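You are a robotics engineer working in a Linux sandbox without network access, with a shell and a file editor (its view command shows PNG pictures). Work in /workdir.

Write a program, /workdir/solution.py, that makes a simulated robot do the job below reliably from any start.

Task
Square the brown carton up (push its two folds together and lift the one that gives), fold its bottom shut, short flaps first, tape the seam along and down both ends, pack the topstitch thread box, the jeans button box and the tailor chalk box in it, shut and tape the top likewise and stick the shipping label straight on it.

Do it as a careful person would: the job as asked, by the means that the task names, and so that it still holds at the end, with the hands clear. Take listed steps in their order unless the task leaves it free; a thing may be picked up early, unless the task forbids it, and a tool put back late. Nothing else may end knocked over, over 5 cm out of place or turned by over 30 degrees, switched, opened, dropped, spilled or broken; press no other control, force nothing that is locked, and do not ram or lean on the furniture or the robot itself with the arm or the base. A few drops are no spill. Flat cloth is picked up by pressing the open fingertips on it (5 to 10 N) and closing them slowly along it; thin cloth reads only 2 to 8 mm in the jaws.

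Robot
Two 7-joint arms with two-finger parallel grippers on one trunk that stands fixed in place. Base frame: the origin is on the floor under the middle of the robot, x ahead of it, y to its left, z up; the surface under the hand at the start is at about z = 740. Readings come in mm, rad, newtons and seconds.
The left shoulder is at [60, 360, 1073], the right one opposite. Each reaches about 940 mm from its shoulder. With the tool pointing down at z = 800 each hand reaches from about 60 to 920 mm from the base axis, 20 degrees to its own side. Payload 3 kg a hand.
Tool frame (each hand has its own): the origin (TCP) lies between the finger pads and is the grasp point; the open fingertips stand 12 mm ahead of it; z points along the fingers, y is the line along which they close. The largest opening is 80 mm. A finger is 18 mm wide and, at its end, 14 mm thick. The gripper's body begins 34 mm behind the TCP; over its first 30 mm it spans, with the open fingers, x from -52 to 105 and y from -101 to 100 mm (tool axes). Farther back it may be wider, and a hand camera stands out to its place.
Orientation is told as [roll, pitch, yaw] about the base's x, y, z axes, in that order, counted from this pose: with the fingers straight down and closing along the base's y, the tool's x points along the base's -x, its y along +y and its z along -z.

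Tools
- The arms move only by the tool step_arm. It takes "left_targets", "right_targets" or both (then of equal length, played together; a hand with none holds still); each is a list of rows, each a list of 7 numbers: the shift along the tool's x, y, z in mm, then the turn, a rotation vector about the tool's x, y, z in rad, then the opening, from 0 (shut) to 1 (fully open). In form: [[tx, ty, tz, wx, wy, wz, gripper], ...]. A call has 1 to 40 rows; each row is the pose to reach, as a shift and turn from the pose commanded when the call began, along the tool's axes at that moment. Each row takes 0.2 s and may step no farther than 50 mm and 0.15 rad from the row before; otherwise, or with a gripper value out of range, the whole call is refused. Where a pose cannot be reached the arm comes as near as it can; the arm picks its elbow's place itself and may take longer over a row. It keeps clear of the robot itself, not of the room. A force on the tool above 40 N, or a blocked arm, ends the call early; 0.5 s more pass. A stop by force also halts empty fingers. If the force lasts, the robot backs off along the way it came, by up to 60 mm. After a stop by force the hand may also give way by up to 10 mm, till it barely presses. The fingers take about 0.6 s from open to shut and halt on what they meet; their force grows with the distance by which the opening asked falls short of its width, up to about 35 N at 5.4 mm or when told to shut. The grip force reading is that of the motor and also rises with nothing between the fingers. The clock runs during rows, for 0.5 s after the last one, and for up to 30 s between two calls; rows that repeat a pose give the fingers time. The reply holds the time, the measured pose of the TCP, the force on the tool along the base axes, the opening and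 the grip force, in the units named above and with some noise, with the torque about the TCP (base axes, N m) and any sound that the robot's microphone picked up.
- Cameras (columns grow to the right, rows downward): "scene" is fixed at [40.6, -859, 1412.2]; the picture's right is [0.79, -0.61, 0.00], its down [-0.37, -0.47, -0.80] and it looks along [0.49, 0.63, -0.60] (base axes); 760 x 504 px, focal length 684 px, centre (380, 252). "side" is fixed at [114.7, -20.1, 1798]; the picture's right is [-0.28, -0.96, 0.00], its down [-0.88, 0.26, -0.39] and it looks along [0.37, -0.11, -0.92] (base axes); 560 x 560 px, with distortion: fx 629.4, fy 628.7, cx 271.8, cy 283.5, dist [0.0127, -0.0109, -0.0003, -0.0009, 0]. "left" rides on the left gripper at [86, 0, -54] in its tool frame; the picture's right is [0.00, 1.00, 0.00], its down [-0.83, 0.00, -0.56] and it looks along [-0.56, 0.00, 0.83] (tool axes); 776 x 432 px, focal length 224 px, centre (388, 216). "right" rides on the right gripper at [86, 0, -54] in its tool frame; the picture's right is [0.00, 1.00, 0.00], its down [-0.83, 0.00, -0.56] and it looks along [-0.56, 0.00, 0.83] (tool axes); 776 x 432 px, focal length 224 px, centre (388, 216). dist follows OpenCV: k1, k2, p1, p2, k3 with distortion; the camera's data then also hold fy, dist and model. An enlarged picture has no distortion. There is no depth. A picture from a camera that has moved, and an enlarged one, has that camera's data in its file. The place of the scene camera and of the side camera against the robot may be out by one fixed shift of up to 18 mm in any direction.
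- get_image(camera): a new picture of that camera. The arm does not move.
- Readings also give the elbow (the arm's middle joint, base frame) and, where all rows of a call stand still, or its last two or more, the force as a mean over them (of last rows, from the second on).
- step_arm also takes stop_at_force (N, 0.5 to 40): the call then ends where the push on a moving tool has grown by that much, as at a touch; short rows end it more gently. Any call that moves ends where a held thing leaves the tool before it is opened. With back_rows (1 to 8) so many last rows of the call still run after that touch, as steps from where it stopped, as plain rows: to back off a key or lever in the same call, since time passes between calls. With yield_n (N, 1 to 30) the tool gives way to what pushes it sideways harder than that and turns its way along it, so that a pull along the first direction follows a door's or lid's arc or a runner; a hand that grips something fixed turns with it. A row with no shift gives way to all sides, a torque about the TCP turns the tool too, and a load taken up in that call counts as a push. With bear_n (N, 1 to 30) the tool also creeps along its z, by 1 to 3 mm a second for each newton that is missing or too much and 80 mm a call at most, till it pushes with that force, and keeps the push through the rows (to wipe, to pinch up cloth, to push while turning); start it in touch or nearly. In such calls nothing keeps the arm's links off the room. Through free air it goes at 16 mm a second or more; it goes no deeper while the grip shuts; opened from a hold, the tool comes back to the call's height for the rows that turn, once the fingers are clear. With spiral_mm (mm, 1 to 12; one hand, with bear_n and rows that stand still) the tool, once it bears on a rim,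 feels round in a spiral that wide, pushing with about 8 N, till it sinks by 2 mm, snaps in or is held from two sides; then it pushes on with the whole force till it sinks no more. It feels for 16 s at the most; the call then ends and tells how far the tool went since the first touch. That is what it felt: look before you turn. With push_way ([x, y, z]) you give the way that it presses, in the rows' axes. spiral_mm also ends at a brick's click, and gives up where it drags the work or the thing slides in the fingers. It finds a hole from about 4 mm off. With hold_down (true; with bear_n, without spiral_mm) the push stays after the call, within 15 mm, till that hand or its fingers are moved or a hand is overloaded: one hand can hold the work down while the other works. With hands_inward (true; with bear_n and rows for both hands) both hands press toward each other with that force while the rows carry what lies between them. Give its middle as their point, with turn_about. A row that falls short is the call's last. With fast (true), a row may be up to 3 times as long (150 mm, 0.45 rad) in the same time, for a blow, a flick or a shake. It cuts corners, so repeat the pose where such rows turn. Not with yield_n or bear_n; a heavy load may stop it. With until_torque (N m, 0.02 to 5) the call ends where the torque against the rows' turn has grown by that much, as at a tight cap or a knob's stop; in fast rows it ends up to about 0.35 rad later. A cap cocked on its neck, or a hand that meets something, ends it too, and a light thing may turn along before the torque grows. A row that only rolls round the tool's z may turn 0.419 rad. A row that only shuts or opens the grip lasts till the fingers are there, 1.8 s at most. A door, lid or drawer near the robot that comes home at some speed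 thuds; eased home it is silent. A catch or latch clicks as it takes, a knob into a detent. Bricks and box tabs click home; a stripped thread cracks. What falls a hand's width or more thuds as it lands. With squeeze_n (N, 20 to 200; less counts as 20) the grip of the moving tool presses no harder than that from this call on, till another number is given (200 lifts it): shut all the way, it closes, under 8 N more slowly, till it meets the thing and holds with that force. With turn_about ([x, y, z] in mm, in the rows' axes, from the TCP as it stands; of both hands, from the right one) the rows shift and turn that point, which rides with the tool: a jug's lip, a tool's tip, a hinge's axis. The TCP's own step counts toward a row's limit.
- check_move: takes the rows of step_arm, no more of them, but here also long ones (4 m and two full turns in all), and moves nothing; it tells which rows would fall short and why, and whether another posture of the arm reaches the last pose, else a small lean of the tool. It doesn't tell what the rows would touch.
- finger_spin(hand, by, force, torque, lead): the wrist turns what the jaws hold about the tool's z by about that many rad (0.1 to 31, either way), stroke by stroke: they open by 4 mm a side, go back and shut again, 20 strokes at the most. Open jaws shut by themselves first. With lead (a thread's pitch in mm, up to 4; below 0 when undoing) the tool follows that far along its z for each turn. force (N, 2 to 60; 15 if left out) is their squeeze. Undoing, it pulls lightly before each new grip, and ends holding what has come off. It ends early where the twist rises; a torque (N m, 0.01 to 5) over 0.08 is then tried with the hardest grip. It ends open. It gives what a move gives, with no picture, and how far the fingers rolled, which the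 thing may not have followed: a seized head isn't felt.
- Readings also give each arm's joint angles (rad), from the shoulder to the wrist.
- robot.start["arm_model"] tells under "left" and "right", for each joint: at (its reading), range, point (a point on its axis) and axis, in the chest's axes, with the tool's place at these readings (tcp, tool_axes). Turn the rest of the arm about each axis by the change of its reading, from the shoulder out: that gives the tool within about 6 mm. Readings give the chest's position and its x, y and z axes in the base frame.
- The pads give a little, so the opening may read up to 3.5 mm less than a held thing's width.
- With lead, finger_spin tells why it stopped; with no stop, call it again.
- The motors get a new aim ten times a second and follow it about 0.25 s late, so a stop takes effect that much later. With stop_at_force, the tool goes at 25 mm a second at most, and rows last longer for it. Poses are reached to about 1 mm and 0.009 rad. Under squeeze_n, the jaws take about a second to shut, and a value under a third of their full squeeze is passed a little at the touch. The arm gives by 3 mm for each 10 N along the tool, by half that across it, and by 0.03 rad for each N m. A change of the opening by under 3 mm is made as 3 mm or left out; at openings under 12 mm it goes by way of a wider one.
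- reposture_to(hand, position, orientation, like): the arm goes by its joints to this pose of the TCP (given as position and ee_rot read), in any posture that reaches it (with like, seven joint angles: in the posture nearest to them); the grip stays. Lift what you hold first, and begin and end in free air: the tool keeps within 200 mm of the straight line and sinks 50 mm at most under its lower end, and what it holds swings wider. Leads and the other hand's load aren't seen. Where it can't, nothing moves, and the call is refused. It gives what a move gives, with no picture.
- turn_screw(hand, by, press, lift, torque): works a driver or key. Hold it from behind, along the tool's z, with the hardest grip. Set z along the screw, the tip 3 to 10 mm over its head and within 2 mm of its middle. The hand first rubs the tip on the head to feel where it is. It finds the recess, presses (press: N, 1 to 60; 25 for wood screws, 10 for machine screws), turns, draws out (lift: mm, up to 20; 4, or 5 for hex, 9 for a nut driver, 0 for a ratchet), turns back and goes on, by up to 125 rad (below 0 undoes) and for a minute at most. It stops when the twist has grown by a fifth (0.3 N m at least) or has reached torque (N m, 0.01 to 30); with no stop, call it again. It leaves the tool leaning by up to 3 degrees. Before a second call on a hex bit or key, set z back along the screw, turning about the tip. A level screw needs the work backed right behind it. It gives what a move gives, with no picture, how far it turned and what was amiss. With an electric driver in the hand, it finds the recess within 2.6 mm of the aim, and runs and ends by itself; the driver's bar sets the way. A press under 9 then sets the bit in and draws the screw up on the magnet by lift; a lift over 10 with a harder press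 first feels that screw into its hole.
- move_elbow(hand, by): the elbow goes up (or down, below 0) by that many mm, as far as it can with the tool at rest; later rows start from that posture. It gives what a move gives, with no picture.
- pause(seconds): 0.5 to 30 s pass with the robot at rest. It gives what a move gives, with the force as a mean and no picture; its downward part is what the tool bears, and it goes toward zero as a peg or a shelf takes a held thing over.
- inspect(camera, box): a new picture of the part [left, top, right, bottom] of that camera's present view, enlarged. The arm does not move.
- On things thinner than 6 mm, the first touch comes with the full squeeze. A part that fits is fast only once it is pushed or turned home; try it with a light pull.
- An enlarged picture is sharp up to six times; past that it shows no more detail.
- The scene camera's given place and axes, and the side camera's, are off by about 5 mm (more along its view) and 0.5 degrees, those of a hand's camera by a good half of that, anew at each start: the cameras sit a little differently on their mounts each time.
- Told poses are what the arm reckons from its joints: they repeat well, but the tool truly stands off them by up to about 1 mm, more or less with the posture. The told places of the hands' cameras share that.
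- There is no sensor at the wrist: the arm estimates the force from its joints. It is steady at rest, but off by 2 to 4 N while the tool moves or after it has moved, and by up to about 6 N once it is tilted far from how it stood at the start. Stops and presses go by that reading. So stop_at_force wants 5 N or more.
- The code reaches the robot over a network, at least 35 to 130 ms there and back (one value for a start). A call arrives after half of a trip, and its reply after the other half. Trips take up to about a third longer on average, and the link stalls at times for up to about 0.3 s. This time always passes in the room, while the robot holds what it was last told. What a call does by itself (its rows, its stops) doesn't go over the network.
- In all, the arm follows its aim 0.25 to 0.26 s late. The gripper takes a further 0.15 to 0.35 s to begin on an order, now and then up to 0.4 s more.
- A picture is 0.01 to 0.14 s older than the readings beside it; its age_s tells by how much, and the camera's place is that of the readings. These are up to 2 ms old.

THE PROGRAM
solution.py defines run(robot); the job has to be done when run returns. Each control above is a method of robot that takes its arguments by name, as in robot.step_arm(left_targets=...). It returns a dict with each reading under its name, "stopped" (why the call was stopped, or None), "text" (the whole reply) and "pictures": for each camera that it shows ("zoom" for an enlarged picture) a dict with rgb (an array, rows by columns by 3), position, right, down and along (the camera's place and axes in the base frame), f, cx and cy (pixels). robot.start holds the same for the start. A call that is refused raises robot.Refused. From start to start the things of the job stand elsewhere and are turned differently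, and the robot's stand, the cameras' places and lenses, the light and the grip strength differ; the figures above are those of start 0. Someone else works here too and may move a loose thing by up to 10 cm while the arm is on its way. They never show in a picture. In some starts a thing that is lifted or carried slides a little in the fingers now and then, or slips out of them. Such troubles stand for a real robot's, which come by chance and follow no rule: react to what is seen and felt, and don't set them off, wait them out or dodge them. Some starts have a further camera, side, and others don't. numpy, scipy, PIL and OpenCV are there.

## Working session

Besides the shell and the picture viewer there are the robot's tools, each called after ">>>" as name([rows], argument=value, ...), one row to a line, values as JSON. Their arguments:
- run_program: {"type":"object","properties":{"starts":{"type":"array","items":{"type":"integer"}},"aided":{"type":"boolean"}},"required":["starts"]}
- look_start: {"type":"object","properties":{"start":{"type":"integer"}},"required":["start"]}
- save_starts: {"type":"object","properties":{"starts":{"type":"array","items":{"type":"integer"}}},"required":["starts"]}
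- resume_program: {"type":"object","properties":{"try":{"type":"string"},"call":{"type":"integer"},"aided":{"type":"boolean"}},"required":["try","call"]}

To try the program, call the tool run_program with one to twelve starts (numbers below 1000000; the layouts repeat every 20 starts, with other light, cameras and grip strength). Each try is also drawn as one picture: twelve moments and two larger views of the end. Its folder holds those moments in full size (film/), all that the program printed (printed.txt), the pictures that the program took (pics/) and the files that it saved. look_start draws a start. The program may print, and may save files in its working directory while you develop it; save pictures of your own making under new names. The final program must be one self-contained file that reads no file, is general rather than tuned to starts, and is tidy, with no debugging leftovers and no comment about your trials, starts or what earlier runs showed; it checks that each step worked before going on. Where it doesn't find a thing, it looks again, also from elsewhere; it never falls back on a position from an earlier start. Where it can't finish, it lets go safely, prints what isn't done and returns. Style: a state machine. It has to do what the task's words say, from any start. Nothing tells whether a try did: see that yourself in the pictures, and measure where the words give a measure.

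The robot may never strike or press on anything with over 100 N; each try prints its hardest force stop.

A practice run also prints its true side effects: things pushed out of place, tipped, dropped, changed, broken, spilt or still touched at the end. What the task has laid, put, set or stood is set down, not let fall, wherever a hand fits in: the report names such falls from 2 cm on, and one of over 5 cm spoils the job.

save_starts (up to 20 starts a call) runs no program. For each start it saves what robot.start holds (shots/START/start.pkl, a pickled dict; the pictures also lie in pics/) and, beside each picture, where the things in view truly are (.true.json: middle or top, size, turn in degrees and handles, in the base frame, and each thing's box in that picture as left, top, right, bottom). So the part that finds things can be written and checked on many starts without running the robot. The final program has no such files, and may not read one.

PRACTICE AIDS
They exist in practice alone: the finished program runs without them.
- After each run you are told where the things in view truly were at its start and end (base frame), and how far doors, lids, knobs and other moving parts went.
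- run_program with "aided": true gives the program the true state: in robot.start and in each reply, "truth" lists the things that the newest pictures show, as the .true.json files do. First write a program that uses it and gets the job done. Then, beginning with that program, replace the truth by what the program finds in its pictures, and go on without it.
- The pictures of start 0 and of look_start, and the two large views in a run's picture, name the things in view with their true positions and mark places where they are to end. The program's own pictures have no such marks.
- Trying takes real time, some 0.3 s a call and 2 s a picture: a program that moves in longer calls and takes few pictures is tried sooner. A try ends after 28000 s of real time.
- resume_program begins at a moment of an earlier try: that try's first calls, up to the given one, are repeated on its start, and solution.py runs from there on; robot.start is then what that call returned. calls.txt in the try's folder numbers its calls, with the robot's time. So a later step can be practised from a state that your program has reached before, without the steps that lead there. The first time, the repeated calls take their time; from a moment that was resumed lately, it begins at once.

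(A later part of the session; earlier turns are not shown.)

```bash
cd /workdir; cat src/b_vision.py
```

```text
# ---------------------------------------------------------------- pictures

class View:
    """A picture of a hand camera. `mount` corrects the camera's told place: shift, then turn, in its own axes."""

    def __init__(self, picture, mount, opening=80):
        self.picture, self.gap = picture, opening / 220 - 0.04
        self.centre = vec(picture["cx"], picture["cy"]) - 0.5
        self.rgb = cv2.GaussianBlur(picture["rgb"].astype(np.float32) + 8, (0, 0), 0.7)
        self.set_mount(mount)

    def set_mount(self, mount):
        told = np.column_stack([self.picture[k] for k in ("right", "down", "along")])
        self.eye = self.picture["position"] + told @ mount[:3]
        self.axes = told @ Rotation.from_rotvec(np.radians(mount[3:])).as_matrix()

    def project(self, points):
        c = (points - self.eye) @ self.axes
        return c[..., :2] / np.maximum(c[..., 2:], 1) * self.picture["f"] + self.centre

    def scale(self, points):
        """Pixels for each mm."""
        return self.picture["f"] / np.maximum((points - self.eye) @ self.axes[:, 2], 1)

    def shows(self, points):
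        """Which points lie in the picture and clear of the camera's own fingers."""
        pixels = self.project(points)
        right, below = np.moveaxis((pixels - self.centre) / self.picture["f"], -1, 0)
        clear = (below < 0.26) | ((abs(right) < self.gap) & (below < 0.8))
        return (pixels > 3).all(-1) & (pixels < np.subtract(self.rgb.shape[1::-1], 4)).all(-1) & clear

    def sample(self, pixels):
        """Colours at an array of pixels."""
        flat = pixels.reshape(len(pixels), -1, 2).astype(np.float32)
        values = cv2.remap(self.rgb, flat[..., 0], flat[..., 1], cv2.INTER_LINEAR, borderMode=cv2.BORDER_REPLICATE)
        return values.reshape(*pixels.shape[:-1], 3)


class Plan:
    """A view redrawn as seen from straight above, true to scale at one height. Rows run along x."""

    def __init__(self, view, xs, ys, h, step):
        self.xs, self.ys, self.step = np.arange(*xs, step), np.arange(*ys, step), step
        points = grid(self.xs, self.ys, [TABLE_Z + h]).reshape(len(self.xs), len(self.ys), 3)
        self.log, self.valid = np.log(view.sample(view.project(points))), view.shows(points)
        self.chroma = -np.diff(self.log, axis=-1)

    def like(self, colour, spread):
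        return np.exp(-0.5 * (norm(self.chroma - colour) / spread) ** 2)

    def white(self):
        return self.like((0.01, 0.03), 0.14)

    def above_surroundings(self, values, radius, amount):
        """From 0 to 1: whether the values lie below or above those around them."""
        values = values.astype(np.float32)
        return 0.5 + 0.5 * np.tanh((values - cv2.GaussianBlur(values, (0, 0), radius / self.step)) / amount)

    def match(self, layers, yaws):
        """The place at which a pattern fits best, and its score.

        A layer is a map from 0 to 1 and the points of the pattern at which it should be high; the worst layer counts.
        """
        layers = [(np.where(self.valid, values, 0.3).astype(np.float32), points) for values, points in layers]
        half = int(max(norm(points).max() for _, points in layers) / self.step) + 2
        best = (0.0, Place(0, 0, 0))
        for yaw in yaws:
            scores = []
            for values, points in layers:
                cells = np.rint(points @ rot(Z, yaw)[:2, :2].T / self.step).astype(int) + half
                kernel = np.zeros((2 * half + 1,) * 2, np.float32)
                np.add.at(kernel, tuple(cells.T), 1 / len(cells))
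                scores.append(cv2.filter2D(values, -1, kernel, borderType=cv2.BORDER_CONSTANT))
            score = 0.8 * np.min(scores, 0) + 0.2 * np.mean(scores, 0)
            i, j = np.unravel_index(score.argmax(), score.shape)
            if score[i, j] > best[0]:
                best = (float(score[i, j]), Place(self.xs[i], self.ys[j], yaw))
        return best


def patch(x0, x1, y0, y1):
    return grid(span(x0, x1, 2.5), span(y0, y1, 2.5))


def outline(length, width):
    x, y = length / 2, width / 2
    return np.vstack([patch(-x, x, -y, -y), patch(-x, x, y, y), patch(-x, -x, -y, y), patch(x, x, -y, y)])


def circle(x, y, radius, count=24):
    angles = np.arange(count) * 360 / count
    return np.column_stack([x + radius * cos(angles), y + radius * sin(angles)])


# ---------------------------------------------------------------- fitting wire models

Shape = namedtuple("Shape", "edges faces")      # edges: pairs of points; faces: parallelograms that hide what is behind
Fit = namedtuple("Fit", "place extras score matches")


def loop(corners):
    corners = np.asarray(corners, float)
    return list(np.stack([corners, np.roll(corners, -1, 0)], 1))


def rectangle(x0, x1, y0, y1, h):
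    return np.array([(x0, y0, h), (x1, y0, h), (x1, y1, h), (x0, y1, h)], float)


def ring(x, y, radius, h):
    return loop([(*point, h) for point in circle(x, y, radius)])


def unhidden(points, eye, faces):
    """Which points can be seen from the eye past the faces."""
    free = np.ones(len(points), bool)
    rays = points - eye
    for corner, a, _, b in faces:
        sides = np.array([a - corner, b - corner])
        normal = np.cross(*sides)
        part = (corner - eye) @ normal / (rays @ normal + 1e-9)
        inside = (eye + part[:, None] * rays - corner) @ np.linalg.pinv(sides)
        free &= ~((part > 0) & ((1 - part) * norm(rays) > 4) & (inside > 0.005).all(1) & (inside < 0.995).all(1))
    return free


class Wire:
    """Points along the edges of a model that one view can see. Its values are x, y, yaw and the model's extras."""

    def __init__(self, view, model, values):
        self.view, self.model = view, model
        shape, place = model(*values[3:]), Place(*values[:3])
        eye = place.local(view.eye)
        counts = [max(1, int(norm(b - a) / min(5, norm(eye) / 70))) for a, b in shape.edges]
        self.edge = np.repeat(np.arange(len(counts)), counts)
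        self.part = np.concatenate([(np.arange(n) + 0.5) / n for n in counts])[:, None]
        points = self.local(values)[0]
        seen = view.shows(place.world(points)) & unhidden(points, eye, shape.faces)
        self.edge, self.part, self.share = self.edge[seen], self.part[seen], seen.mean()

    def local(self, values):
        a, b = np.array(self.model(*values[3:]).edges)[self.edge].transpose(1, 0, 2)
        return a + self.part * (b - a), unit(b - a)

    def pixels(self, values):
        return self.view.project(Place(*values[:3]).world(self.local(values)[0]))

    def probe(self, values, offsets):
        """Looks across the edges. Gives pixels, normals, pixels per mm and the strength of an edge at each offset."""
        points, ways = self.local(values)
        place = Place(*values[:3])
        pixels = self.view.project(place.world(points))
        along = unit(self.view.project(place.world(points + ways)) - pixels + 1e-9)
        normals = along[:, ::-1] * (1, -1)
        scale = self.view.scale(place.world(points))
        shift = offsets[None, :, None] * (scale[:, None] * normals)[:, None]
        before, after = (sum(self.view.sample(pixels[:, None] + shift + (k * along + s * normals)[:, None])
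                             for k in (-2, 0, 2)) for s in (-1, 1))
        steep = norm(after - before) + norm(np.diff(after - before, axis=-1))
        peaks = steep >= cv2.dilate(steep, np.ones((1, 2 * int(4 / scale.mean()) + 3), np.uint8))
        peaks[:, [0, -1]] = False
        ratio = np.log(after / before)
        size = norm(ratio) + 2 * norm(np.diff(ratio, axis=-1))
        return pixels, normals, scale, peaks * size ** 2 / (size ** 2 + 0.12 ** 2)


def fit(views, model, guess, spread, blurs=(4, 2.5, 1.5, 1, 0.7)):
    """Draws a wire model onto the edges in some views. `spread` tells how far each value may be from the guess."""
    guess, spread = np.array(guess, float), np.array(spread, float)
    values = guess.copy()
    for blur in blurs:
        wires = [wire for wire in (Wire(view, model, values) for view in views) if len(wire.edge) > 10]
        if not wires:
            return Fit(Place(*guess[:3]), guess[3:], 0.0, None)
        offsets = span(-3 * blur, 3 * blur, 0.25)
        pixels, normals, scale, strength = map(np.concatenate, zip(*(wire.probe(values, offsets) for wire in wires)))
        moved = [np.concatenate([wire.pixels(values + 0.1 * e) for wire in wires]) for e in np.eye(len(values))]
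        slopes = (((np.array(moved) - pixels) * normals).sum(-1) * 10 / scale).T
        change = np.zeros(len(values))
        for _ in range(6):
            pull = strength * np.exp(-0.5 * ((offsets - (slopes @ change)[:, None]) / blur) ** 2)
            total = pull.sum(1)
            aims, weights = pull @ offsets / (total + 1e-9), total / (total + 0.3)
            weighted = slopes.T * weights / (4 * blur ** 2)
            change = np.linalg.solve(weighted @ slopes + np.diag(spread ** -2),
                                     weighted @ aims + (guess - values) / spread ** 2)
        values += change
    score = np.mean((strength * (abs(offsets - (slopes @ change)[:, None]) < 1.6)).max(1)) * min(1, len(pixels) / 30)
    matches = (wires[0], pixels + (aims * scale)[:, None] * normals, normals * (weights / scale)[:, None])
    return Fit(Place(*values[:3]), values[3:], float(score), matches)


class EdgeMaps:
    """For some views: how well an edge in each of twelve directions is borne out near each pixel."""

    def __init__(self, views):
        self.views, self.maps = views, []
        for view in views:
            log = np.log(view.rgb)
            channels = np.dstack([log, 1.5 * np.diff(log, axis=-1)])
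            maps = []
            for angle in range(0, 180, 15):
                along, across = (grid(*[np.arange(-5, 6)] * 2)[:, ::-1] @ rot(Z, angle)[:2, :2]).T
                kernel = (across * np.exp(-0.5 * (along / 2.2) ** 2 - 0.5 * (across / 0.9) ** 2)).reshape(11, 11)
                maps.append(norm(cv2.filter2D(channels, -1, 2 * kernel / abs(kernel).sum())))
            size = np.array(maps)
            strength = size ** 2 / (size ** 2 + 0.12 ** 2) * (size / (size.max(0) + 1e-6)) ** 4
            self.maps.append(np.array([cv2.GaussianBlur(cv2.dilate(each, np.ones((3, 3))), (0, 0), 1.2)
                                       for each in strength]) - 0.3)

    def evidence(self, model, values, shifts=np.zeros((1, 3))):
        """How much speaks for a model with these values, at each of some shifts."""
        place, total = Place(*values[:3]), 0
        for view, maps in zip(self.views, self.maps):
            points, ways = (each[::2] for each in Wire(view, model, values).local(values))
            right, below = (view.project(place.world(points + ways)) - view.project(place.world(points))).T
            direction = np.rint(np.degrees(np.arctan2(below, right)) / 15).astype(int) % 12
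            u, v = np.rint(view.project(place.world(points) + shifts[:, None])).astype(int).T
            total += maps[direction[:, None], v.clip(0, maps.shape[1] - 1), u.clip(0, maps.shape[2] - 1)].sum(0)
        return total

    def locate(self, model, guess, extras, reach, turn):
        """The evidence for the best place about the guess, and the values there."""
        shifts = grid(span(-reach, reach, 5), span(-reach, reach, 5), [0])
        options = []
        for yaw in guess.yaw + span(-turn, turn, 3):
            evidence = self.evidence(model, vec(guess.x, guess.y, yaw, *extras), shifts)
            options.append((evidence.max(), (*(shifts[evidence.argmax(), :2] + guess[:2]), yaw, *extras)))
        return max(options)

    def settle(self, model, values, spread, ranges):
        """Fits the model, after trying each of its last values over the whole of its range."""
        values = np.array(values)
        for _ in range(2):
            for index, trials in enumerate(ranges, len(values) - len(ranges)):
                options = np.repeat([values], len(trials) + 1, 0)
                options[1:, index] = trials
                values = max(options, key=lambda each: self.evidence(model, each)[0] - 0.03 * abs(each - values).sum())
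            found = fit(self.views, model, values, spread, (4, 2.5, 1.5, 1.2))
            values = vec(*found.place, *found.extras)
        return self.evidence(model, values)[0], found

    def seek(self, model, guess, shapes, spread, ranges):
        """The best fit of a hinged model, near the guess or else farther off. `shapes` are likely sets of its extras."""
        for reach, turn in ((25, 9), (130, 39)):
            starts = sorted((self.locate(model, guess, extras, reach, turn) for extras in shapes), reverse=True)
            _, found = max((self.settle(model, values, spread, ranges) for _, values in starts[:2]), key=lambda s: s[0])
            if found.score > 0.62:
                break
        return found if found.score > 0.5 else None


def pads_model(rise):
    """The outline of the pads of the open fingers, in the tool's frame."""
    half = np.array([(9.1, 42, 10.3), (9.1, 49.2, 10.3), (9.1, 49.2, -3.8), (-9.7, 48.9, -3.8), (-9.7, 42, -3.8)])
    return Shape([edge for s in (-1, 1) for edge in loop(half * (1, s, 1) + rise * Z)[:-1]], [])


def find_pads(picture, p, R):
    """The camera's own open fingers. The picture is told in the frame of the tool, which is at p with the axes R."""
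    axes = {key: picture[key] @ R for key in ("right", "down", "along")}
    view = View({**picture, **axes, "position": (picture["position"] - p) @ R + TABLE_Z * Z}, np.zeros(6), 1000)
    return best_of(fit([view], pads_model, (x, 0, 0, z), (4, 4, 0.5, 4), (3, 2, 1.2, 0.7, 0.4))
                   for x, z in product((-2, 2), (-4, 0, 4)))


def calibrate(sightings, pads):
    """The cameras' mounts with which the pads are where they belong and each thing is at one place; and these places.

    A sighting is the hand, the thing's name and its fit.
    """
    places = {name: found.place for _, name, found in sightings}
    names = list(places)

    def misses(found, mount, values):
        wire, pixels, normals = found.matches
        wire.view.set_mount(mount)
        return ((wire.pixels(values) - pixels) * normals).sum(1)

    def errors(values):
        mounts = dict(zip(HANDS, values[:12].reshape(2, 6)))
        parts = [values[:12] / np.tile((1, 1, 1, 0.12, 0.12, 0.12), 2)]
        parts += [misses(found, mounts[hand], np.zeros(4)) for hand, found in pads.items() if found.score > 0.85]
        for hand, name, found in sightings:
            x, y, yaw = values[12:].reshape(-1, 3)[names.index(name)]
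            parts.append(0.5 * misses(found, mounts[hand], (x, y, wrap(yaw, 180, found.place.yaw))))
        return np.concatenate(parts)

    start = np.concatenate([np.zeros(12)] + [places[name] for name in names])
    values = least_squares(errors, start, loss="soft_l1", max_nfev=25).x
    return dict(zip(HANDS, values[:12].reshape(2, 6))), dict(zip(names, map(Place._make, values[12:].reshape(-1, 3))))


# ---------------------------------------------------------------- the things of the job

Lying = namedtuple("Lying", "place angle score")
Carton = namedtuple("Carton", "place skew short long score")    # flap angles, inward: at -x and +x, at -y and +y


def good_model(name):
    length, width, height = GOODS[name].size
    top = rectangle(-length / 2, length / 2, -width / 2, width / 2, height)
    paper = rectangle(5.7 - length / 2, length / 2 - 5.7, 5.7 - width / 2, width / 2 - 5.7, height)
    return lambda: Shape(loop(top) + loop(paper), [])


def label_model():
    """The label on its feeder; x points from the free edge of the label over the feeder."""
    x, y = np.divide(LABEL_SIZE, 2)
    return Shape(loop(rectangle(-x - 1, x - 1, -y, y, FEEDER_HEIGHT)), [])


def gun_model():
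    """The tape gun on its side; x points from the handle to the roller."""
    top, bottom = rectangle(-150.5, -23.5, -26.5, -6, 43), rectangle(-150.5, -23.5, -26.5, -6, 13)
    rings = ring(36.8, 9.3, 37.7, 53.3) + ring(36.8, 9.3, 54, 52.5) + ring(139.5, -49, 12, 55)
    sides = [np.array([a, b, b - 30 * Z, a - 30 * Z]) for a, b in loop(top)]
    return Shape(rings + loop(top) + loop(bottom)[::2], [top] + sides)


def flat_model():
    """The flat carton about the middle of its lower long wall; x points across the folds, to the long upper panel."""
    edges = []
    for s in (-1, 1):
        edges += [((-107, s * 123, 7), (36, s * 123, 12)), ((42, s * 127, 12), (257, s * 127, 12))]
        edges += [((x, s * 52, h), (x, s * 123, h)) for x, h in ((-107, 7), (36, 12), (42, 12), (257, 12))]
    edges += [((x, -46, h), (x, 46, h)) for x, h in ((-110, 7), (260, 12))]
    return Shape(list(np.array(edges, float)), [])


def tube_model(angle):
    """The lying carton with its short walls at this angle, in the frame of the flat one."""
    rise = WIDTH * vec(cos(angle), 0, sin(angle))
    folds = np.array([-LENGTH / 2 * X, LENGTH / 2 * X, LENGTH / 2 * X + rise, rise - LENGTH / 2 * X]) + 2 * Z
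    edges, faces = [], []
    for (a, b), hinge in zip(loop(folds), (LONG_HINGE, SHORT_HINGE) * 2):
        end, inset = (hinge + FLAP) * Y, 4 * unit(b - a)
        faces.append(np.array([a - end, b - end, b + end, a + end]))
        edges += [(a - 123 * Y, a + 123 * Y)] + [(a + inset + s * end, b - inset + s * end) for s in (-1, 1)]
    return Shape(edges, faces)


def carton_model(stance):
    """The standing carton. Its extras are the skew of its short walls and the angles of the upper flaps."""
    def model(skew, *angles):
        shear = np.eye(3) + np.outer(X, Y) * sin(skew)
        edges, faces = [], []
        for out, angle in zip((-X, X, -Y, Y), angles):
            depth, breadth, hinge = (LENGTH, WIDTH, SHORT_HINGE) if out[0] else (WIDTH, LENGTH, LONG_HINGE)
            side, middle, top = shear @ np.cross(Z, out), shear @ out * depth / 2, Z * (stance.middle + hinge)
            a, b = (middle + 1.5 * out + side * s * (breadth / 2 + 1.5) for s in (-1, 1))
            c, d = (middle + top + side * s * (breadth / 2 - 4) for s in (-1, 1))
            flap = FLAP * (Z * cos(angle) - out * sin(angle))
            faces += [np.array([a, b, b + top, a + top]), np.array([c, d, d + flap, c + flap])]
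            edges += [(a + 2 * Z, b + 2 * Z), (a + 2 * Z, a + Z * (stance.middle + SHORT_HINGE)), *loop(faces[-1])]
        return Shape(edges, faces)
    return model


def sealed_model(stance):
    """The carton with its upper end taped. Its extra is the skew of its short walls."""
    def model(skew):
        top = rectangle(-LENGTH / 2 - 1.5, LENGTH / 2 + 1.5, -WIDTH / 2 - 1.5, WIDTH / 2 + 1.5, stance.top)
        top[:, 0] += top[:, 1] * sin(skew)
        foot = top * (1, 1, 0) + 2 * Z
        tape = rectangle(-LENGTH / 2, LENGTH / 2, -TAPE_WIDTH / 2, TAPE_WIDTH / 2, stance.top)
        walls = [np.array([*upper, *lower[::-1]]) for upper, lower in zip(loop(top), loop(foot))]
        return Shape(loop(top) + loop(foot) + list(zip(top, foot)) + loop(tape)[::2], [top] + walls)
    return model


def find_lying(views, guess):
    """The place of the lying carton and the angle of its short walls, or None."""
    flat = best_of(find_flat(view, *around(guess.moved(75), 330)) for view in views)
    flat = flat and fit(views, flat_model, flat.place, (5, 5, 3))
    if flat and flat.score > 0.7:
        return Lying(flat.place.facing(-90, 360), 2, flat.score)
    tube = EdgeMaps(views).seek(tube_model, guess, [[a] for a in span(5, 110, 7)], (8, 8, 4, 5), [span(2, 130, 2)])
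    return tube and Lying(tube.place.facing(-90, 360), max(2, tube.extras[0]), tube.score)


def find_carton(views, guess, stance):
    shapes = [(0, short, short, long, long) for short, long in ((0, 0), (0, -40), (95, 0), (95, -40), (95, 52))]
    found = EdgeMaps(views).seek(carton_model(stance), guess, shapes, (8, 8, 4, 3, 6, 6, 6, 6),
                                 [span(-30, 110, 5)] * 2 + [span(-70, 90, 5)] * 2)
    if found is None:
        return None
    place = found.place.facing(-36)
    order = 1 if abs(place.yaw - found.place.yaw) < 90 else -1
    return Carton(place, found.extras[0], found.extras[1:3][::order], found.extras[3:][::order], found.score)


def find_sealed(views, guess, stance):
    """The carton, if tape holds its upper end shut."""
    found = EdgeMaps(views).seek(sealed_model(stance), guess, [[0]], (8, 8, 4, 3), [])
    if found and max(tape_share(view, found.place, seam_points(stance)) for view in views) > 0.25:
        return Carton(found.place.facing(guess.yaw), found.extras[0], (90, 90), (90, 90), found.score)
    return None


def seam_points(stance):
    return grid(span(-100, 100, 8), (-12, 12), [stance.top])


def tail_points(stance, end):
    return grid([end * (LENGTH / 2 + 1.5)], (-8, 8), stance.top - span(12, 40, 4))


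def tape_share(view, place, points):
    """The share of these points on the carton that is more orange than the card to the sides of the tape."""
    def orange(where):
        return -np.diff(np.log(view.sample(view.project(place.world(where))))) @ (0.5, 1)

    card = [np.median(orange(points * (1, 0, 1) + across * Y)) for across in (-45, 45)]
    return np.mean(orange(points) > max(card) + 0.18)


def refine(view, model, score, place, least):
    if score < least:
        return None
    found = fit([view], model, place, (10, 10, 6))
    return found if found.score > 0.4 else None


def best_of(fits):
    return max(filter(None, fits), key=lambda found: found.score, default=None)


def find_good(view, name, xs, ys, h=0):
    (length, width, height), colour = GOODS[name]
    plan = Plan(view, xs, ys, h + height, 2)
    shade = np.clip((plan.chroma - (0.1, 0.15)) @ unit(np.subtract(colour, (0.1, 0.15))) / 0.45, 0, 1)
    hue = np.exp(-0.5 * (norm(unit(plan.chroma + 1e-6) - unit(colour)) / 0.3) ** 2)
    layers = [(plan.white(), outline(length - 19, width - 19)), (shade * hue, outline(length - 5, width - 5))]
    return refine(view, good_model(name), *plan.match(layers, range(0, 180, 5)), 0.4)


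def find_label(view, xs, ys):
    plan = Plan(view, xs, ys, FEEDER_HEIGHT, 2.5)
    length, width = LABEL_SIZE
    bright = plan.above_surroundings(plan.log[..., 1], 30, 0.3)
    rim = np.vstack([patch(-20, 75, -52, -45), patch(-20, 75, 45, 52), patch(64, 75, -45, 45)])
    layers = [(plan.white() * bright, outline(length - 9, width - 9)), (1 - bright, rim),
              (plan.like((-0.05, -0.1), 0.2), rim)]
    return refine(view, label_model, *plan.match(layers, range(-90, 91, 5)), 0.45)


def find_stuck_label(view, place):
    """The label on the top of the carton that stands at this place."""
    plan = Plan(view, *around(place, 170), UPRIGHT.top, 2)
    length, width = LABEL_SIZE
    layers = [(plan.white(), outline(length - 8, width - 8)), (1 - plan.white(), outline(length + 10, width + 10))]
    top = Shape(loop(rectangle(-length / 2, length / 2, -width / 2, width / 2, UPRIGHT.top + 1)), [])
    return refine(view, lambda: top, *plan.match(layers, place.yaw + span(-45, 45, 3)), 0.45)


def find_gun(view, xs, ys):
    plan = Plan(view, xs, ys, 50, 3)
    red = np.clip((plan.chroma @ (1, -0.6) - 0.35) / 0.3, 0, 1)
    orange = np.clip((plan.chroma @ (0.5, 1) - 0.55) / 0.3, 0, 1) * (1 - red)
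    layers = [(red, circle(36, 9.5, 28)), (orange, circle(36, 9.5, 46)), (red, patch(-135, -35, -19, -12))]
    score, place = plan.match(layers, range(0, 360, 4))
    return best_of(refine(view, gun_model, score, place.moved(36, 9.5, turn).moved(-36, -9.5), 0.45)
                   for turn in (-10, -5, 0, 5, 10))


def find_flat(view, xs, ys):
    plan = Plan(view, xs, ys, 10, 3)
    card = plan.above_surroundings(plan.chroma.sum(-1) + 0.25 * plan.log[..., 1], 9, 0.03)
    layers = [(card, outline(354, 240)), (1 - card, outline(380, 264))]
    score, place = plan.match(layers, range(0, 180, 2))
    return best_of(refine(view, flat_model, score, place.moved(turn=turn).moved(-75), 0.55) for turn in (0, 180))


def find_leaflet(view, xs, ys):
    """The middle of the foot of the instruction card that stands at the back of the table, or None."""
    plan = Plan(view, xs, ys, 5, 4)
    white = plan.white() * plan.above_surroundings(plan.log[..., 1], 40, 0.2)
    ends = np.vstack([patch(2, 8, -245, -225), patch(2, 8, 225, 245)])
    layers = [(white, patch(4, 9, -205, 205)), (1 - white, patch(-14, -6, -205, 205)), (1 - white, ends)]
    score, place = plan.match(layers, range(-24, 25, 2))
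    return place if score > 0.5 else None


def straight_edges(plan, axis):
    """How strongly an edge runs right across the plan, at each step along this axis."""
    steps = norm(np.gradient(cv2.GaussianBlur(plan.log, (0, 0), 1), axis=axis))
    steps = np.moveaxis(np.where(plan.valid, steps, np.nan), axis, 0)
    return np.array([np.nanpercentile(row, 25) if np.isfinite(row).mean() > 0.6 else 0 for row in steps])


def find_table(view):
    """The near right corner of the table, or None."""
    plan = Plan(view, (120, 520), (-680, 200), 0, 3)
    strength = straight_edges(plan, 0)
    if strength.max() < 0.04:
        return None
    last = np.flatnonzero(strength > max(0.04, 0.3 * strength.max()))[-1]
    front = plan.xs[max(0, last - 3):][strength[max(0, last - 3):last + 1].argmax()]
    plan = Plan(view, (front + 20, front + 250), (-1050, -560), 0, 3)
    strength = straight_edges(plan, 1)
    return Place(float(front), plan.ys[strength.argmax()] + 8.0, 0) if strength.max() > 0.08 else None
```

```bash
cd /workdir; for f in dev/build dev/sub dev/tv.py dev/t23.py dev/x8.py; do echo "=== $f"; cat $f; done; ls dev data
```

```text
=== dev/build
#!/usr/bin/env python3
# build [final] [stop=a,b] [truth=1] [maxfail=n] [resume=runs/xxx:call]
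import sys,re,pickle,py_compile
o=dict(a.split('=') if '=' in a else (a,1) for a in sys.argv[1:])
s=''.join(open(f'/workdir/src/{f}.py').read() for f in ('a_geom','b_vision','c_arms','d_paths','e_job'))
if 'final' in o:
    s=re.sub(r'\n +self\.note\(.*','',s).replace('''
    def note(self, *words):
        pass
''','')
else:
    states=sorted(set(re.findall(r'return "(\w+)"',s)+re.findall(r'else "(\w+)"\n',s)+['survey'])-{'done'})
    res='None'
    if 'resume' in o:
        d,n=o['resume'].split(':'); S=pickle.load(open(f'/workdir/runs/{d}/snap.pkl','rb')); res='(%s,%s)'%(n,re.sub(r",'survey':<function.*?0x\w+>",'',S[max(k for k in S if k<=int(n))]))
    s+='\nSTATES=%r; STOP=%r; VERBOSE=%s; MAXFAIL=%s; RESUME=%s\n'%(states,o.get('stop','').split(','),o.get('v',0),o.get('maxfail',2),res)+open('/workdir/src/z_dev.py').read()
if 'exp' in o: s+=open('/workdir/dev/%s.py'%o['exp']).read()
open('/workdir/solution.py','w').write(s); 
try: compile(s,'solution.py','exec')
except SyntaxError as e: print('SYNTAX',e.lineno,e.msg,(e.text or '')[:150])
=== dev/sub
#!/usr/bin/env python3
# sub file  (stdin: blocks "<<<<\nold\n====\nnew\n>>>>"), each old must match exactly once
import sys,re
t=sys.stdin.read(); f=None
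for m in re.finditer(r'^@@ (?:src/)?(\w+)(?:\.py)?$|^<<<<\n(.*?)^====\n(.*?)^>>>>$',t,re.S|re.M):
    if m.group(1): f='/workdir/src/'+m.group(1)+'.py'; continue
    s=open(f).read(); old,new=m.group(2),m.group(3)
    if '\n....\n' in old:
        a,b=old.split('\n....\n'); 
        if s.count(a)!=1: print('FAIL start',s.count(a),a[:70]); continue
        i=s.index(a); j=s.find(b,i+len(a))
        if j<0: print('FAIL end',b[:70]); continue
        s=s[:i]+new+s[j+len(b):]
    else:
        if s.count(old)!=1: old,new=old[:-1],new[:-1]
        if s.count(old)!=1: print('FAIL',s.count(old),old[:70]); continue
        s=s.replace(old,new)
    open(f,'w').write(s)
=== dev/tv.py
import pickle,sys,time
for f in ('a_geom','b_vision'): exec(open(f'/workdir/src/{f}.py').read())
np.set_printoptions(precision=1,suppress=True,linewidth=170)
M0=np.zeros(6)
def err(f,t,dy=0,per=360):
    if f is None: return 'NONE'.ljust(22)
    return '%5.1f %5.1f %5.1f s%.2f'%(f.place.x-t['centre'][0],f.place.y-t['centre'][1],wrap(f.place.yaw-t['yaw']-dy,per),f.score)
def draw(view,model,vals,im=None,col=(0,255,0)):
    im=view.picture['rgb'].copy() if im is None else im
    for u,v in Wire(view,model,np.array(vals,float)).pixels(np.array(vals,float)): cv2.circle(im,(int(u*16),int(v*16)),10,col,-1,cv2.LINE_AA,4)
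    return im
def mont(ims,c,name='a'):
    ims=list(ims)
    while len(ims)%c: ims.append(ims[0]*0)
    cv2.imwrite(f'/workdir/v/{name}.png',np.vstack([np.hstack(ims[i:i+c]) for i in range(0,len(ims),c)])[:,:,::-1])
def data():
    for s in range(20,40):
        if s!=37: yield s,pickle.load(open(f'/workdir/data/s{s}.pkl','rb'))

def logs(pat):
    import glob
    for r in sorted(glob.glob('/workdir/runs/'+pat)):
        L=pickle.load(open(r+'/views.pkl','rb'))
        for e in L: e['pic']=dict(e['cam'],rgb=cv2.imdecode(e['png'],1))
        yield r.split('/')[-1],L
def true_things(T):
    P = lambda n, dy=0: Place(*T[n]["centre"][:2], T[n]["yaw"] + dy) if n in T else None
    return dict(gun=P("red tape gun"), label=P("shipping label", 90), flat=P("brown carton"), **{n: P(n) for n in GOODS})
def r1(v,n=1): return np.round(np.array(v,float),n).tolist()
def diff(a, b, per=360): return r1([a.x - b.x, a.y - b.y, wrap(a.yaw - b.yaw, per)]) if a and b else None
def true_carton(T, stance):
    e = "bottom" if stance[0] > 100 else "top"
    F = {n: T[f"{n} {e} flap"] for n in ("front", "back", "left", "right")}; P = {n: np.array(f["pivot"], float) for n, f in F.items()}
    c = (P["front"] + P["back"]) / 2; d = P["right"] - P["left"]; place = Place(c[0], c[1], np.degrees(np.arctan2(d[1], d[0]))).facing(-36)
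    L = {n: place.local(p) for n, p in P.items()}
    s = sorted(("left", "right"), key=lambda n: L[n][0]); l = sorted(("front", "back"), key=lambda n: L[n][1])
    return place, [np.degrees((L[l[1]][0] - L[l[0]][0]) / 154)]+[F[n]["now"] for n in s+l]
def pairs(pat):
    for r,L in logs(pat):
        for a,b in zip(L,L[1:]):
            if a['hand']=='left' and b['hand']=='right' and b['n']==a['n']+1 and a['state']!='survey':
                yield r,b,[View(e['pic'],e['mount'],e['opening']) for e in (a,b)]
=== dev/t23.py
exec(open('/workdir/dev/t8.py').read().split('for W in')[0]); exec(open('/workdir/src/e_job.py').read())
LAY={s:{k:Place(*map(float,v)) for k,v in l.items()} for s,l in pickle.load(open('data/lay.pkl','rb')).items()}
def dense(ways,start):
    a=Arms.__new__(Arms); a.aim=start; return list(a.steps(ways,300,50))
for s,l in LAY.items():
  j=Job.__new__(Job); j.table=l['table']; j.things={k:v for k,v in l.items() if k not in('table','flat','gun')}; j.gun_home=l['gun']; out=[]
  places = [Place(j.table.x + x, max(j.table.y + y, -790), 5) for x, y in grid(span(180, 330, 15), (105, 125))]
  park,_=roomiest(places,np.vstack([footprint(-155, 155, -65, 65), hand_points(GUN_GRIP)]),j.blocks(),lambda place: 0.05 * place.distance(Place(500, -800, 0)))
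  for st in (BOTTOM_UP,UPRIGHT):
    j.stance=st
    if st==UPRIGHT: [j.things.pop(n) for n in GOODS]
    j.choose_work_place(); W=j.work_place; gw=lambda t:gun_way(st,t)
    g=placed(only('right',GUN_GRIP,shifted(GUN_GRIP,215*Z)),park)
    w=[{'left':flap_press(st,110),**gw(TAPE_APPROACH[0])},{'left':flap_press(st,-5)}]+[gw(t) for t in TAPE_APPROACH[1:]+TAPE_FAR_END[::3]+TAPE_FAR_END[-1:]]
    w+=only('left',shifted(flap_press(st,55),170*Y),edge_hold(st,70,110))+[gw(t) for t in TAPE_TOP]+[{'left':edge_hold(st,-11)}]+[gw(t) for t in TAPE_NEAR_CORNER+TAPE_NEAR_END+TAPE_CUT]+[gw((-165,40,30)),gw((-60, 80, 10, -150))]
    w=placed(w,W); dest=park if st==BOTTOM_UP else j.gun_home
    h=w[-1]['right'].p[2]-TABLE_Z-29
    w=dense(g[1:]+w+placed(only('right',shifted(GUN_GRIP,h*Z),GUN_GRIP),dest),{'left':w[0]['left']._replace(opening=80),'right':g[0]['right']})
    q={'left':up('left',w[0]['left']),'right':up('right',g[0]['right'])}; bad=[]; far=999; mm=(9,); arm=(999,); ow=(999,)
    for i,way in enumerate(w):
        for h,p in way.items():
            ok,m,Q=sweep(K[h],[(p.p,p.R)],q[h]); q[h]=Q[-1]; far=min(far,reach_left(h,p)); mm=min(mm,(round(float(m[0]),2),h[0],m[1],i))
            if not ok: bad.append((i,h[0],round(reach_left(h,p))))
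        c={h:caps(K[h],q[h],False) for h in q}; arm=min(arm,clear(c['left'],c['right'])[:1]); ow=min(ow,own(c['right'])[:1])
    out+=[np.round(W).astype(int).tolist(),round(clearance(W.world(taping_room(st)),j.blocks())),round(far),mm,arm[0],ow[0],bad[:2],'|']
  print(s%20,*out,flush=True)
=== dev/x8.py

def experiment(job):
    a = job.arms; job.state = "tape"; st = job.stance
    place = job.see_carton().place
    gun = lambda *s: placed([gun_way(st, t) for t in s], place)
    left = lambda *p: placed(only("left", *p), place)
    def show(tag):
        a.pause(); T = dict(a.truth); a.call("get_image", camera="scene"); T.update(a.truth); t = T.get("red tape gun"); p, R, _ = a.pose("right"); G = R @ GUN_GRIP.R.T
        rol = place.local(p + G @ (ROLLER - GUN_GRIP.p)) - st.top * Z
        d = (np.subtract(t["centre"], t["handles"][0]) @ G) if t else X
        print("\n", tag, r1(rol), "w", r1(a.width("right")), "F", r1((a.force("right") - W) @ place.axes), "T", np.round((a.reply["right_ft_torque"] - TQ) @ place.axes, 2)[1], "L", r1(a.force("left") @ place.axes),
              "pry", r1(np.degrees(np.arctan2(d[1], d[0])) - 10.7), *[r1(place.local(T[n][k])[::2]) for n, k in (("left wall", "centre"), ("left bottom flap", "pivot"), ("front bottom flap", "centre")) if n in T], end="")
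    W = np.zeros(3); TQ = np.zeros(3)
    job.take_gun()
    a.by("right", 170 * Z, speed=125)
    a.move(gun(TAPE_APPROACH[0]), speed=125, spin=23)
    a.move(left(flap_press(st, 110), flap_press(st, 50))); a.move(left(flap_press(st, 6)), speed=30); a.move(left(flap_press(st, -5)), speed=15)
    a.move(gun(*TAPE_APPROACH[1:]), speed=100); a.move(gun((128, -46, 0)), speed=20); a.pause(); W = a.force("right"); TQ = np.array(a.reply["right_ft_torque"])
    a.move(gun((128, -46, 10)), speed=10, spin=10); show(128)
    for x in (124, 121, 118, 115):
        a.move(gun((x, -46, 10)), speed=10); show(x)
    a.move(gun((124, -46, 10)), speed=10); show(124)
    a.move(left(flap_press(st, -9)), speed=15)
    for x in (121, 118, 115):
        a.move(gun((x, -46, 10)), speed=10); show(x)
    for h in (-25, -6):
        a.move(gun((115, h, 10)), speed=20); show(h)
data:
lay.pkl
s20.pkl
s21.pkl
s22.pkl
s23.pkl
s24.pkl
s25.pkl
s26.pkl
s27.pkl
s28.pkl
s29.pkl
s30.pkl
s31.pkl
s32.pkl
s33.pkl
s34.pkl
s35.pkl
s36.pkl
s38.pkl
s39.pkl

dev:
build
c1.py
col.py
e1.py
e10.py
e11.py
e12.py
e13.py
e14.py
e15.py
e16.py
e17.py
e18.py
e19.py
e2.py
e20.py
e21.py
e22.py
e23.py
e24.py
e25.py
e26.py
e27.py
e28.py
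e29.py
e3.py
e30.py
e31.py
e32.py
e4.py
e5.py
e6.py
e7.py
e8.py
e9.py
flap.py
g1.py
g2.py
g3.py
g4.py
g5.py
g6.py
g7.py
gunf.py
ik1.py
ik2.py
ik3.py
ik4.py
ik5.py
ik6.py
ik7.py
lay.py
lay2.py
lib0.py
mk
mock.py
mock_more.py
mont
ortho.py
show.py
sub
t1.py
t10.py
t11.py
t2.py
t20.py
t21.py
t22.py
t23.py
t3.py
t4.py
t5.py
t6.py
t7.py
t8.py
t9.py
tv.py
x1.py
x2.py
x3.py
x4.py
x5.py
x6.py
x7.py
x8.py
```

```bash
cd /workdir; cat dev/mock.py; cat dev/mont; nproc; free -g
```

```text
# runs solution.py against a kinematic mock with scripted perception; catches Python errors. args: layout [fail-probability seed]
import pickle,sys,os,json,numpy as np,random,io,contextlib
src=open('/workdir/solution.py').read(); G={}; exec(src,G); globals().update(G)
LAY={s%20:{k:Place(*map(float,v)) for k,v in l.items()} for s,l in pickle.load(open('/workdir/data/lay.pkl','rb')).items()}
S0=pickle.load(open('/workdir/shots/7/start.pkl','rb')); os.makedirs('/tmp/mock',exist_ok=True); os.chdir('/tmp/mock')
TRUE=list({e['name']:e for e in pickle.load(open('/workdir/runs/065_start7/views.pkl','rb'))[-1]['truth'].values()}.values())
def trial(lay,P,seed):
    rnd=random.Random(seed); L=dict(LAY[lay]); W=dict(angle=2,short=0,long=0,tape=False); job=[None]
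    class Robot:
        class Refused(Exception): pass
        start=dict(S0)
        def __init__(s): s.r={k:v for k,v in S0.items() if k!='pictures'}; s.r.update(text='',stopped=None)
        def rep(s,**k): return {**s.r,'text':'heard: rip' if rnd.random()<.0 else '','truth':TRUE,**k}
        def set(s,h,p,R): s.r[h+'_position']=list(p); s.r[h+'_ee_rot']=Rotation.from_matrix(R@down(0)).as_euler('xyz')
        def step_arm(s,**a):
            for h in HANDS:
                rows=a.get(h+'_targets')
                if not rows: continue
                assert len(rows)<=40; prev=np.zeros(6)
                for r in np.array(rows):
                    assert norm(r[:3]-prev[:3])<=50.01 and norm(rotvec(Rotation.from_rotvec(prev[3:6]).as_matrix().T@Rotation.from_rotvec(r[3:6]).as_matrix()))<=.1501,(r,prev); prev=r
                R=Rotation.from_euler('xyz',s.r[h+'_ee_rot']).as_matrix()@down(0)
                s.set(h,s.r[h+'_position']+R@r[:3],R@Rotation.from_rotvec(r[3:6]).as_matrix())
                j=job[0]; fr=sys._getframe(); names=[]
                while fr: names.append(fr.f_code.co_name); nm=fr.f_locals.get('name'); names+=[nm] if isinstance(nm,str) else []; fr=fr.f_back
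                if r[6]>0: s.r[h+'_grip_width']=80*r[6]
                elif 'take' in names or 'label' in names:
                    s.r[h+'_grip_width']=22 if 'take_gun' in names else next((GOODS[n].size[1] for n in names if n in GOODS),0.4 if 'label' in names else 3)
            if rnd.random()<P: return s.rep(stopped='x',text=rnd.choice(['stopped','the held thing left the tool']))
            if a.get('stop_at_force') and ('square_up' in names and len(a)==2 and a['stop_at_force']==6): return s.rep(stopped='t',text='as much as was asked')
            return s.rep()
        def reposture_to(s,hand,position,orientation,like): s.set(hand,position,Rotation.from_euler('xyz',orientation).as_matrix()@down(0)); return s.rep()
        def pause(s,seconds): return s.rep()
        def get_image(s,camera): return s.rep(pictures={camera:S0['pictures'][camera]})
        def inspect(s,camera,box): return s.rep(pictures={'zoom':S0['pictures'][camera]})
    class Wi: share=1
    F=lambda p: None if rnd.random()<3*P else Fit(p,[],.9,[Wi])
    init=Job.__init__
    def spy(self,r): init(self,r); job[0]=self
    G['Job'].__init__=spy
    def cur(n): return job[0].things.get(n,L[n])
    for n in FINDERS: G['FINDERS'][n]=lambda *a,n=n,**k:F(cur(n))
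    def progress(state,**new):
        if rnd.random()>3*P and state in CALLED: W.update(new); CALLED.discard(state)
    CALLED=set()
    def lying(*a):
        progress('square_up',angle=90); return None if rnd.random()<3*P else Lying(cur('flat'),W['angle'],.9)
    def carton(views,guess,stance):
        progress('turn_over',short=0,long=0,tape=False); progress('flare',long=-40); progress('short_flaps',short=96); progress('long_flaps',long=52)
        return None if rnd.random()<3*P else Carton(guess,0,(W['short'],)*2,(W['long'],)*2,.9)
    def sealed(views,guess,stance): return None if rnd.random()<3*P else Carton(guess,0,(90,90),(90,90),.9)
    pause=Arms.pause
    def sp(self,seconds=.6):
        if seconds>2: CALLED.add(sys._getframe(1).f_code.co_name)
        pause(self,seconds)
    G['Arms'].pause=sp
    to=Job.turn_over
    def turn(self): r=to(self); W.update(short=0,long=0); return r
    G['Job'].turn_over=turn
    G.update(find_table=lambda v:L['table'],find_leaflet=lambda *a:L.get('leaflet'),find_pads=lambda *a:None,calibrate=lambda s,p:({h:np.zeros(6) for h in HANDS},{n:f.place for _,n,f in s}),
      find_lying=lying,find_carton=carton,find_sealed=sealed,tape_share=lambda *a:float(rnd.random()>3*P),find_good=lambda v,n,*a:F(job[0].carton_place.moved(turn=-90)),
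      find_stuck_label=lambda v,p:F(p.moved(25,34)))
    exec(open('/workdir/dev/mock_more.py').read(),{**globals(),**locals()})
    out=io.StringIO()
    if 'FAILS' in G: G['FAILS'].clear(); G['JOB'].clear(); G['LOG'].clear(); G['MAXFAIL']=999
    try:
        with contextlib.redirect_stdout(out),contextlib.redirect_stderr(out): G['run'](Robot())
    finally: G['Job'].__init__=init; G['Arms'].pause=pause; G['Job'].turn_over=to
    t=out.getvalue()
    print(lay,P,seed,'ERROR '+t[t.index('Traceback'):][:900] if 'Traceback' in t else 'ok '+str([l[:70] for l in t.splitlines() if 'Not done' in l]),t[-60:].strip().splitlines()[-1:])
for a in sys.argv[1:] or ['7,0,0']:
    l,p,s=a.split(','); trial(int(l),float(p),int(s))
#!/usr/bin/env python3
import sys,cv2,numpy as np,glob,os
# mont [-c cols] [-w width] [-r rundir] patterns...
a=sys.argv[1:]; cols=2; W=760; d=sorted(glob.glob('/workdir/runs/*'))[-1]; out='/workdir/v/a.png'
while a and a[0] in('-c','-w','-r','-o'):
    if a[0]=='-c': cols=int(a[1])
    if a[0]=='-w': W=int(a[1])
    if a[0]=='-o': out='/workdir/v/'+a[1]+'.png'
    if a[0]=='-r': d=sorted(glob.glob('/workdir/runs/'+a[1]+'*'))[-1]
    a=a[2:]
fs=[f for p in a for f in sorted(glob.glob(os.path.join(d,p if p.endswith('.png') else p+'.png')))]
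ims=[]
for f in fs:
    im=cv2.imread(f); im=cv2.resize(im,(W,int(im.shape[0]*W/im.shape[1])),interpolation=cv2.INTER_AREA)
    cv2.putText(im,os.path.basename(f)[:-4],(4,16),0,0.55,(0,255,0),2); ims.append(im)
H=max(i.shape[0] for i in ims); ims=[np.vstack([i,np.zeros((H-i.shape[0],W,3),'uint8')]) for i in ims]
while len(ims)%cols: ims.append(ims[0]*0)
cv2.imwrite(out,np.vstack([np.hstack(ims[i:i+cols]) for i in range(0,len(ims),cols)])); print(d,len(fs))
2
               total        used        free      shared  buff/cache   available
Mem:               3           0           3           0           0           3
Swap:              0           0           0
```

```bash
cd /workdir; cat runs/071_start18/printed.txt; echo; cat runs/070_start18/printed.txt; echo; cat runs/067_start0/notes.txt | head -60
```

```text
 128 [128.4, 0.9, -44.6] w 22.0 F [0.4, -1.3, -0.6] T 0.02 L [1.1, -1.2, 10.6] pry -0.0 [112.2, 126.0] [112.2, 173.0] [4.0, 177.0]
 124 [126.1, 0.9, -44.4] w 22.0 F [1.5, -0.9, 0.1] T -0.41 L [1.1, -1.2, 10.7] pry -0.3 [112.2, 173.0] [4.0, 177.0]
 121 [125.4, 0.7, -44.8] w 22.0 F [2.1, -0.2, 0.0] T -0.62 L [0.9, -1.0, 10.7] pry 0.1 [112.2, 173.0] [4.0, 177.0] <r>
 118 [123.3, 0.6, -44.6] w 22.3 F [3.7, -0.1, -0.3] T -0.68 L [0.6, -0.8, 10.7] pry 0.6 [112.2, 173.0] [3.1, 177.0]
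 115 [120.6, 0.6, -44.7] w 22.3 F [4.1, -0.4, 0.6] T -0.66 L [0.2, -0.8, 10.7] pry 1.3 [112.2, 173.0] [3.1, 177.0]
 124 [125.7, 0.5, -44.8] w 22.0 F [0.8, -0.9, -0.2] T -0.21 L [0.4, -1.0, 10.6] pry 0.0 [112.2, 173.0] [3.1, 177.0]
 121 [125.4, 1.0, -44.5] w 22.0 F [2.3, -0.9, -0.1] T -0.64 L [0.4, -0.6, 16.3] pry 0.2 [112.2, 173.0] [3.1, 177.0]
 118 [123.3, 0.5, -44.5] w 22.3 F [4.3, -0.3, -0.7] T -0.73 L [0.4, -0.6, 16.3] pry 0.9 [112.2, 173.0] [3.1, 177.0]
 115 [120.2, 0.6, -44.1] w 22.3 F [4.8, -0.9, -1.2] T -0.73 L [0.4, -0.8, 16.3] pry 1.3 [112.2, 173.0] [3.1, 177.0] <r>
 -25 [119.4, 0.0, -24.2] w 22.3 F [3.4, -0.4, -0.8] T -0.74 L [0.4, -0.7, 16.3] pry 1.8 [112.2, 173.0] [3.1, 177.0] <r>
 -6 [119.0, -0.5, -5.2] w 22.3 F [1.7, 0.1, -1.2] T -0.83 L [0.3, -0.5, 16.4] pry 1.8 [112.2, 173.0] [3.1, 177.0]END t=314 calls=176 fails=[]


 5 [129.0, -0.8, -47.3] w 22.0 F [-0.7, -0.8, -1.5] T -0.05 L [-0.2, -1.0, 9.6]
 10 [128.8, -1.0, -47.4] w 22.0 F [0.2, -2.0, 0.4] T -0.01 L [-0.3, -0.8, 9.6]
 14 [128.5, -0.6, -47.4] w 22.0 F [-1.4, -1.7, -1.9] T 0.07 L [-0.3, -0.9, 9.5]
 18 [128.8, -1.8, -46.9] w 22.0 F [-1.3, -1.4, 0.0] T -0.1 L [-0.3, -0.9, 9.6]
 22 [132.0, -0.3, -46.4] w 22.0 F [4.5, -1.4, -0.1] T -0.44 L [-0.9, -1.1, 9.6]
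 121 [125.7, -1.2, -46.6] w 22.0 F [2.3, -0.4, -0.8] T -0.52 L [-1.4, -0.5, 9.8] <r>
 118 [123.9, -1.9, -6.7] w 22.0 F [3.8, -1.5, -0.4] T -0.56 L [-2.0, -0.4, 10.0] <r>
 top [60.6, -2.3, 12.6] w 22.0 F [0.5, -1.1, 6.8] T 0.42 L [-1.2, -0.4, 8.1] <rrrrrrr>
 near [-85.7, -1.7, 12.3] w 22.0 F [0.8, -1.7, 11.2] T -0.45 L [0.8, 0.2, 0.2] <r>
 corner [-132.7, -0.6, -16.8] w 22.0 F [-1.1, -2.2, -0.2] T 0.26 L [-1.9, 1.2, 19.1] <rr>
 down [-123.6, -0.6, -47.4] w 22.7 F [-4.0, -0.1, 0.6] T 0.5 L [-1.7, 0.9, 18.8] <s>
 cut [-162.7, -1.0, -46.7] w 22.7 F [1.0, -0.5, -1.7] T 0.08 L [-1.9, 1.3, 19.0]   tape 100 100 0
False
END t=396 calls=196 fails=[]

[56] pressed 1 [-1,2,6] [-1,0,8]
[71] 35 [0,13,4] [0,-13,3]
[72] 84 [-2,14,0] [-1,-12,13]
[77] bent [0,0,6] 135
[104] short [2,-6,3] [-1,4,3] ([161.1, 164.2, 0.0, -0.0], 89.3)
[132] long [0,-4,8] [-2,4,14] ([95.6, 97.1, 90.0, 90.6], 88.3)
[158] wall [126,-1,134] [4,3,-3] [-3,-1,10]
[159] top [60,0,193] [2,2,5] -1 22
[163] near [-86,1,192] [2,2,7]
[169] down [-127,1,134] [-3,-2,1] [-5,-2,20] 22
[187] tape 100 100 0
[203] wall [126,0,136] [5,2,-1] [-1,2,12]
[204] top [57,0,193] [1,1,7] 0 22
[208] near [-88,0,192] [2,2,10]
[214] down [-128,0,135] [-4,-1,2] [-2,2,22] 22
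[232] tape 100 100 100
[240] clamp [-8,15,3] [4,-11,-2]
[258] clamp [-10,14,4] [4,-10,-4]
[259] rolled [-3,12,2] [2,-9,-3]
[262] clamp [-6,18,7] [1,-9,0]
[263] rolled [-4,7,0] [1,-4,-2]
[274] flare [-4,-3,6] [1,4,4] ([0.1, 0.0, -73.6, -75.0], 88.1)
[310] set [2,1,0] 49
[316] packed topstitch thread box [0,-7,0] 90
[332] set [0,0,0] 52
[338] packed tailor chalk box [-4,6,0] 89
[354] set [0,-1,0] 47
[360] packed jeans button box [5,1,0] -90
[367] short [-2,-4,4] [-1,4,4] ([162.1, 162.9, -41.3, -41.8], 88.1)
[393] long [-1,1,9] [-4,-1,14] ([96.0, 96.6, 90.5, 90.5], 88.1)
[419] wall [126,-1,61] [5,2,-1] [-1,2,13]
[420] top [60,0,119] [2,3,6] -1 22
[424] near [-86,0,119] [2,1,9]
[430] down [-128,1,60] [-5,-2,0] [-6,4,25] 22
[448] tape 100 100 100
[478] label [34,35,0] 0 100
[482] press 2 [0,-1,1]
[485] press 2 [-1,-1,4]
[488] press 2 [-1,1,3]
[495] label [32,34,0] 0 100
```

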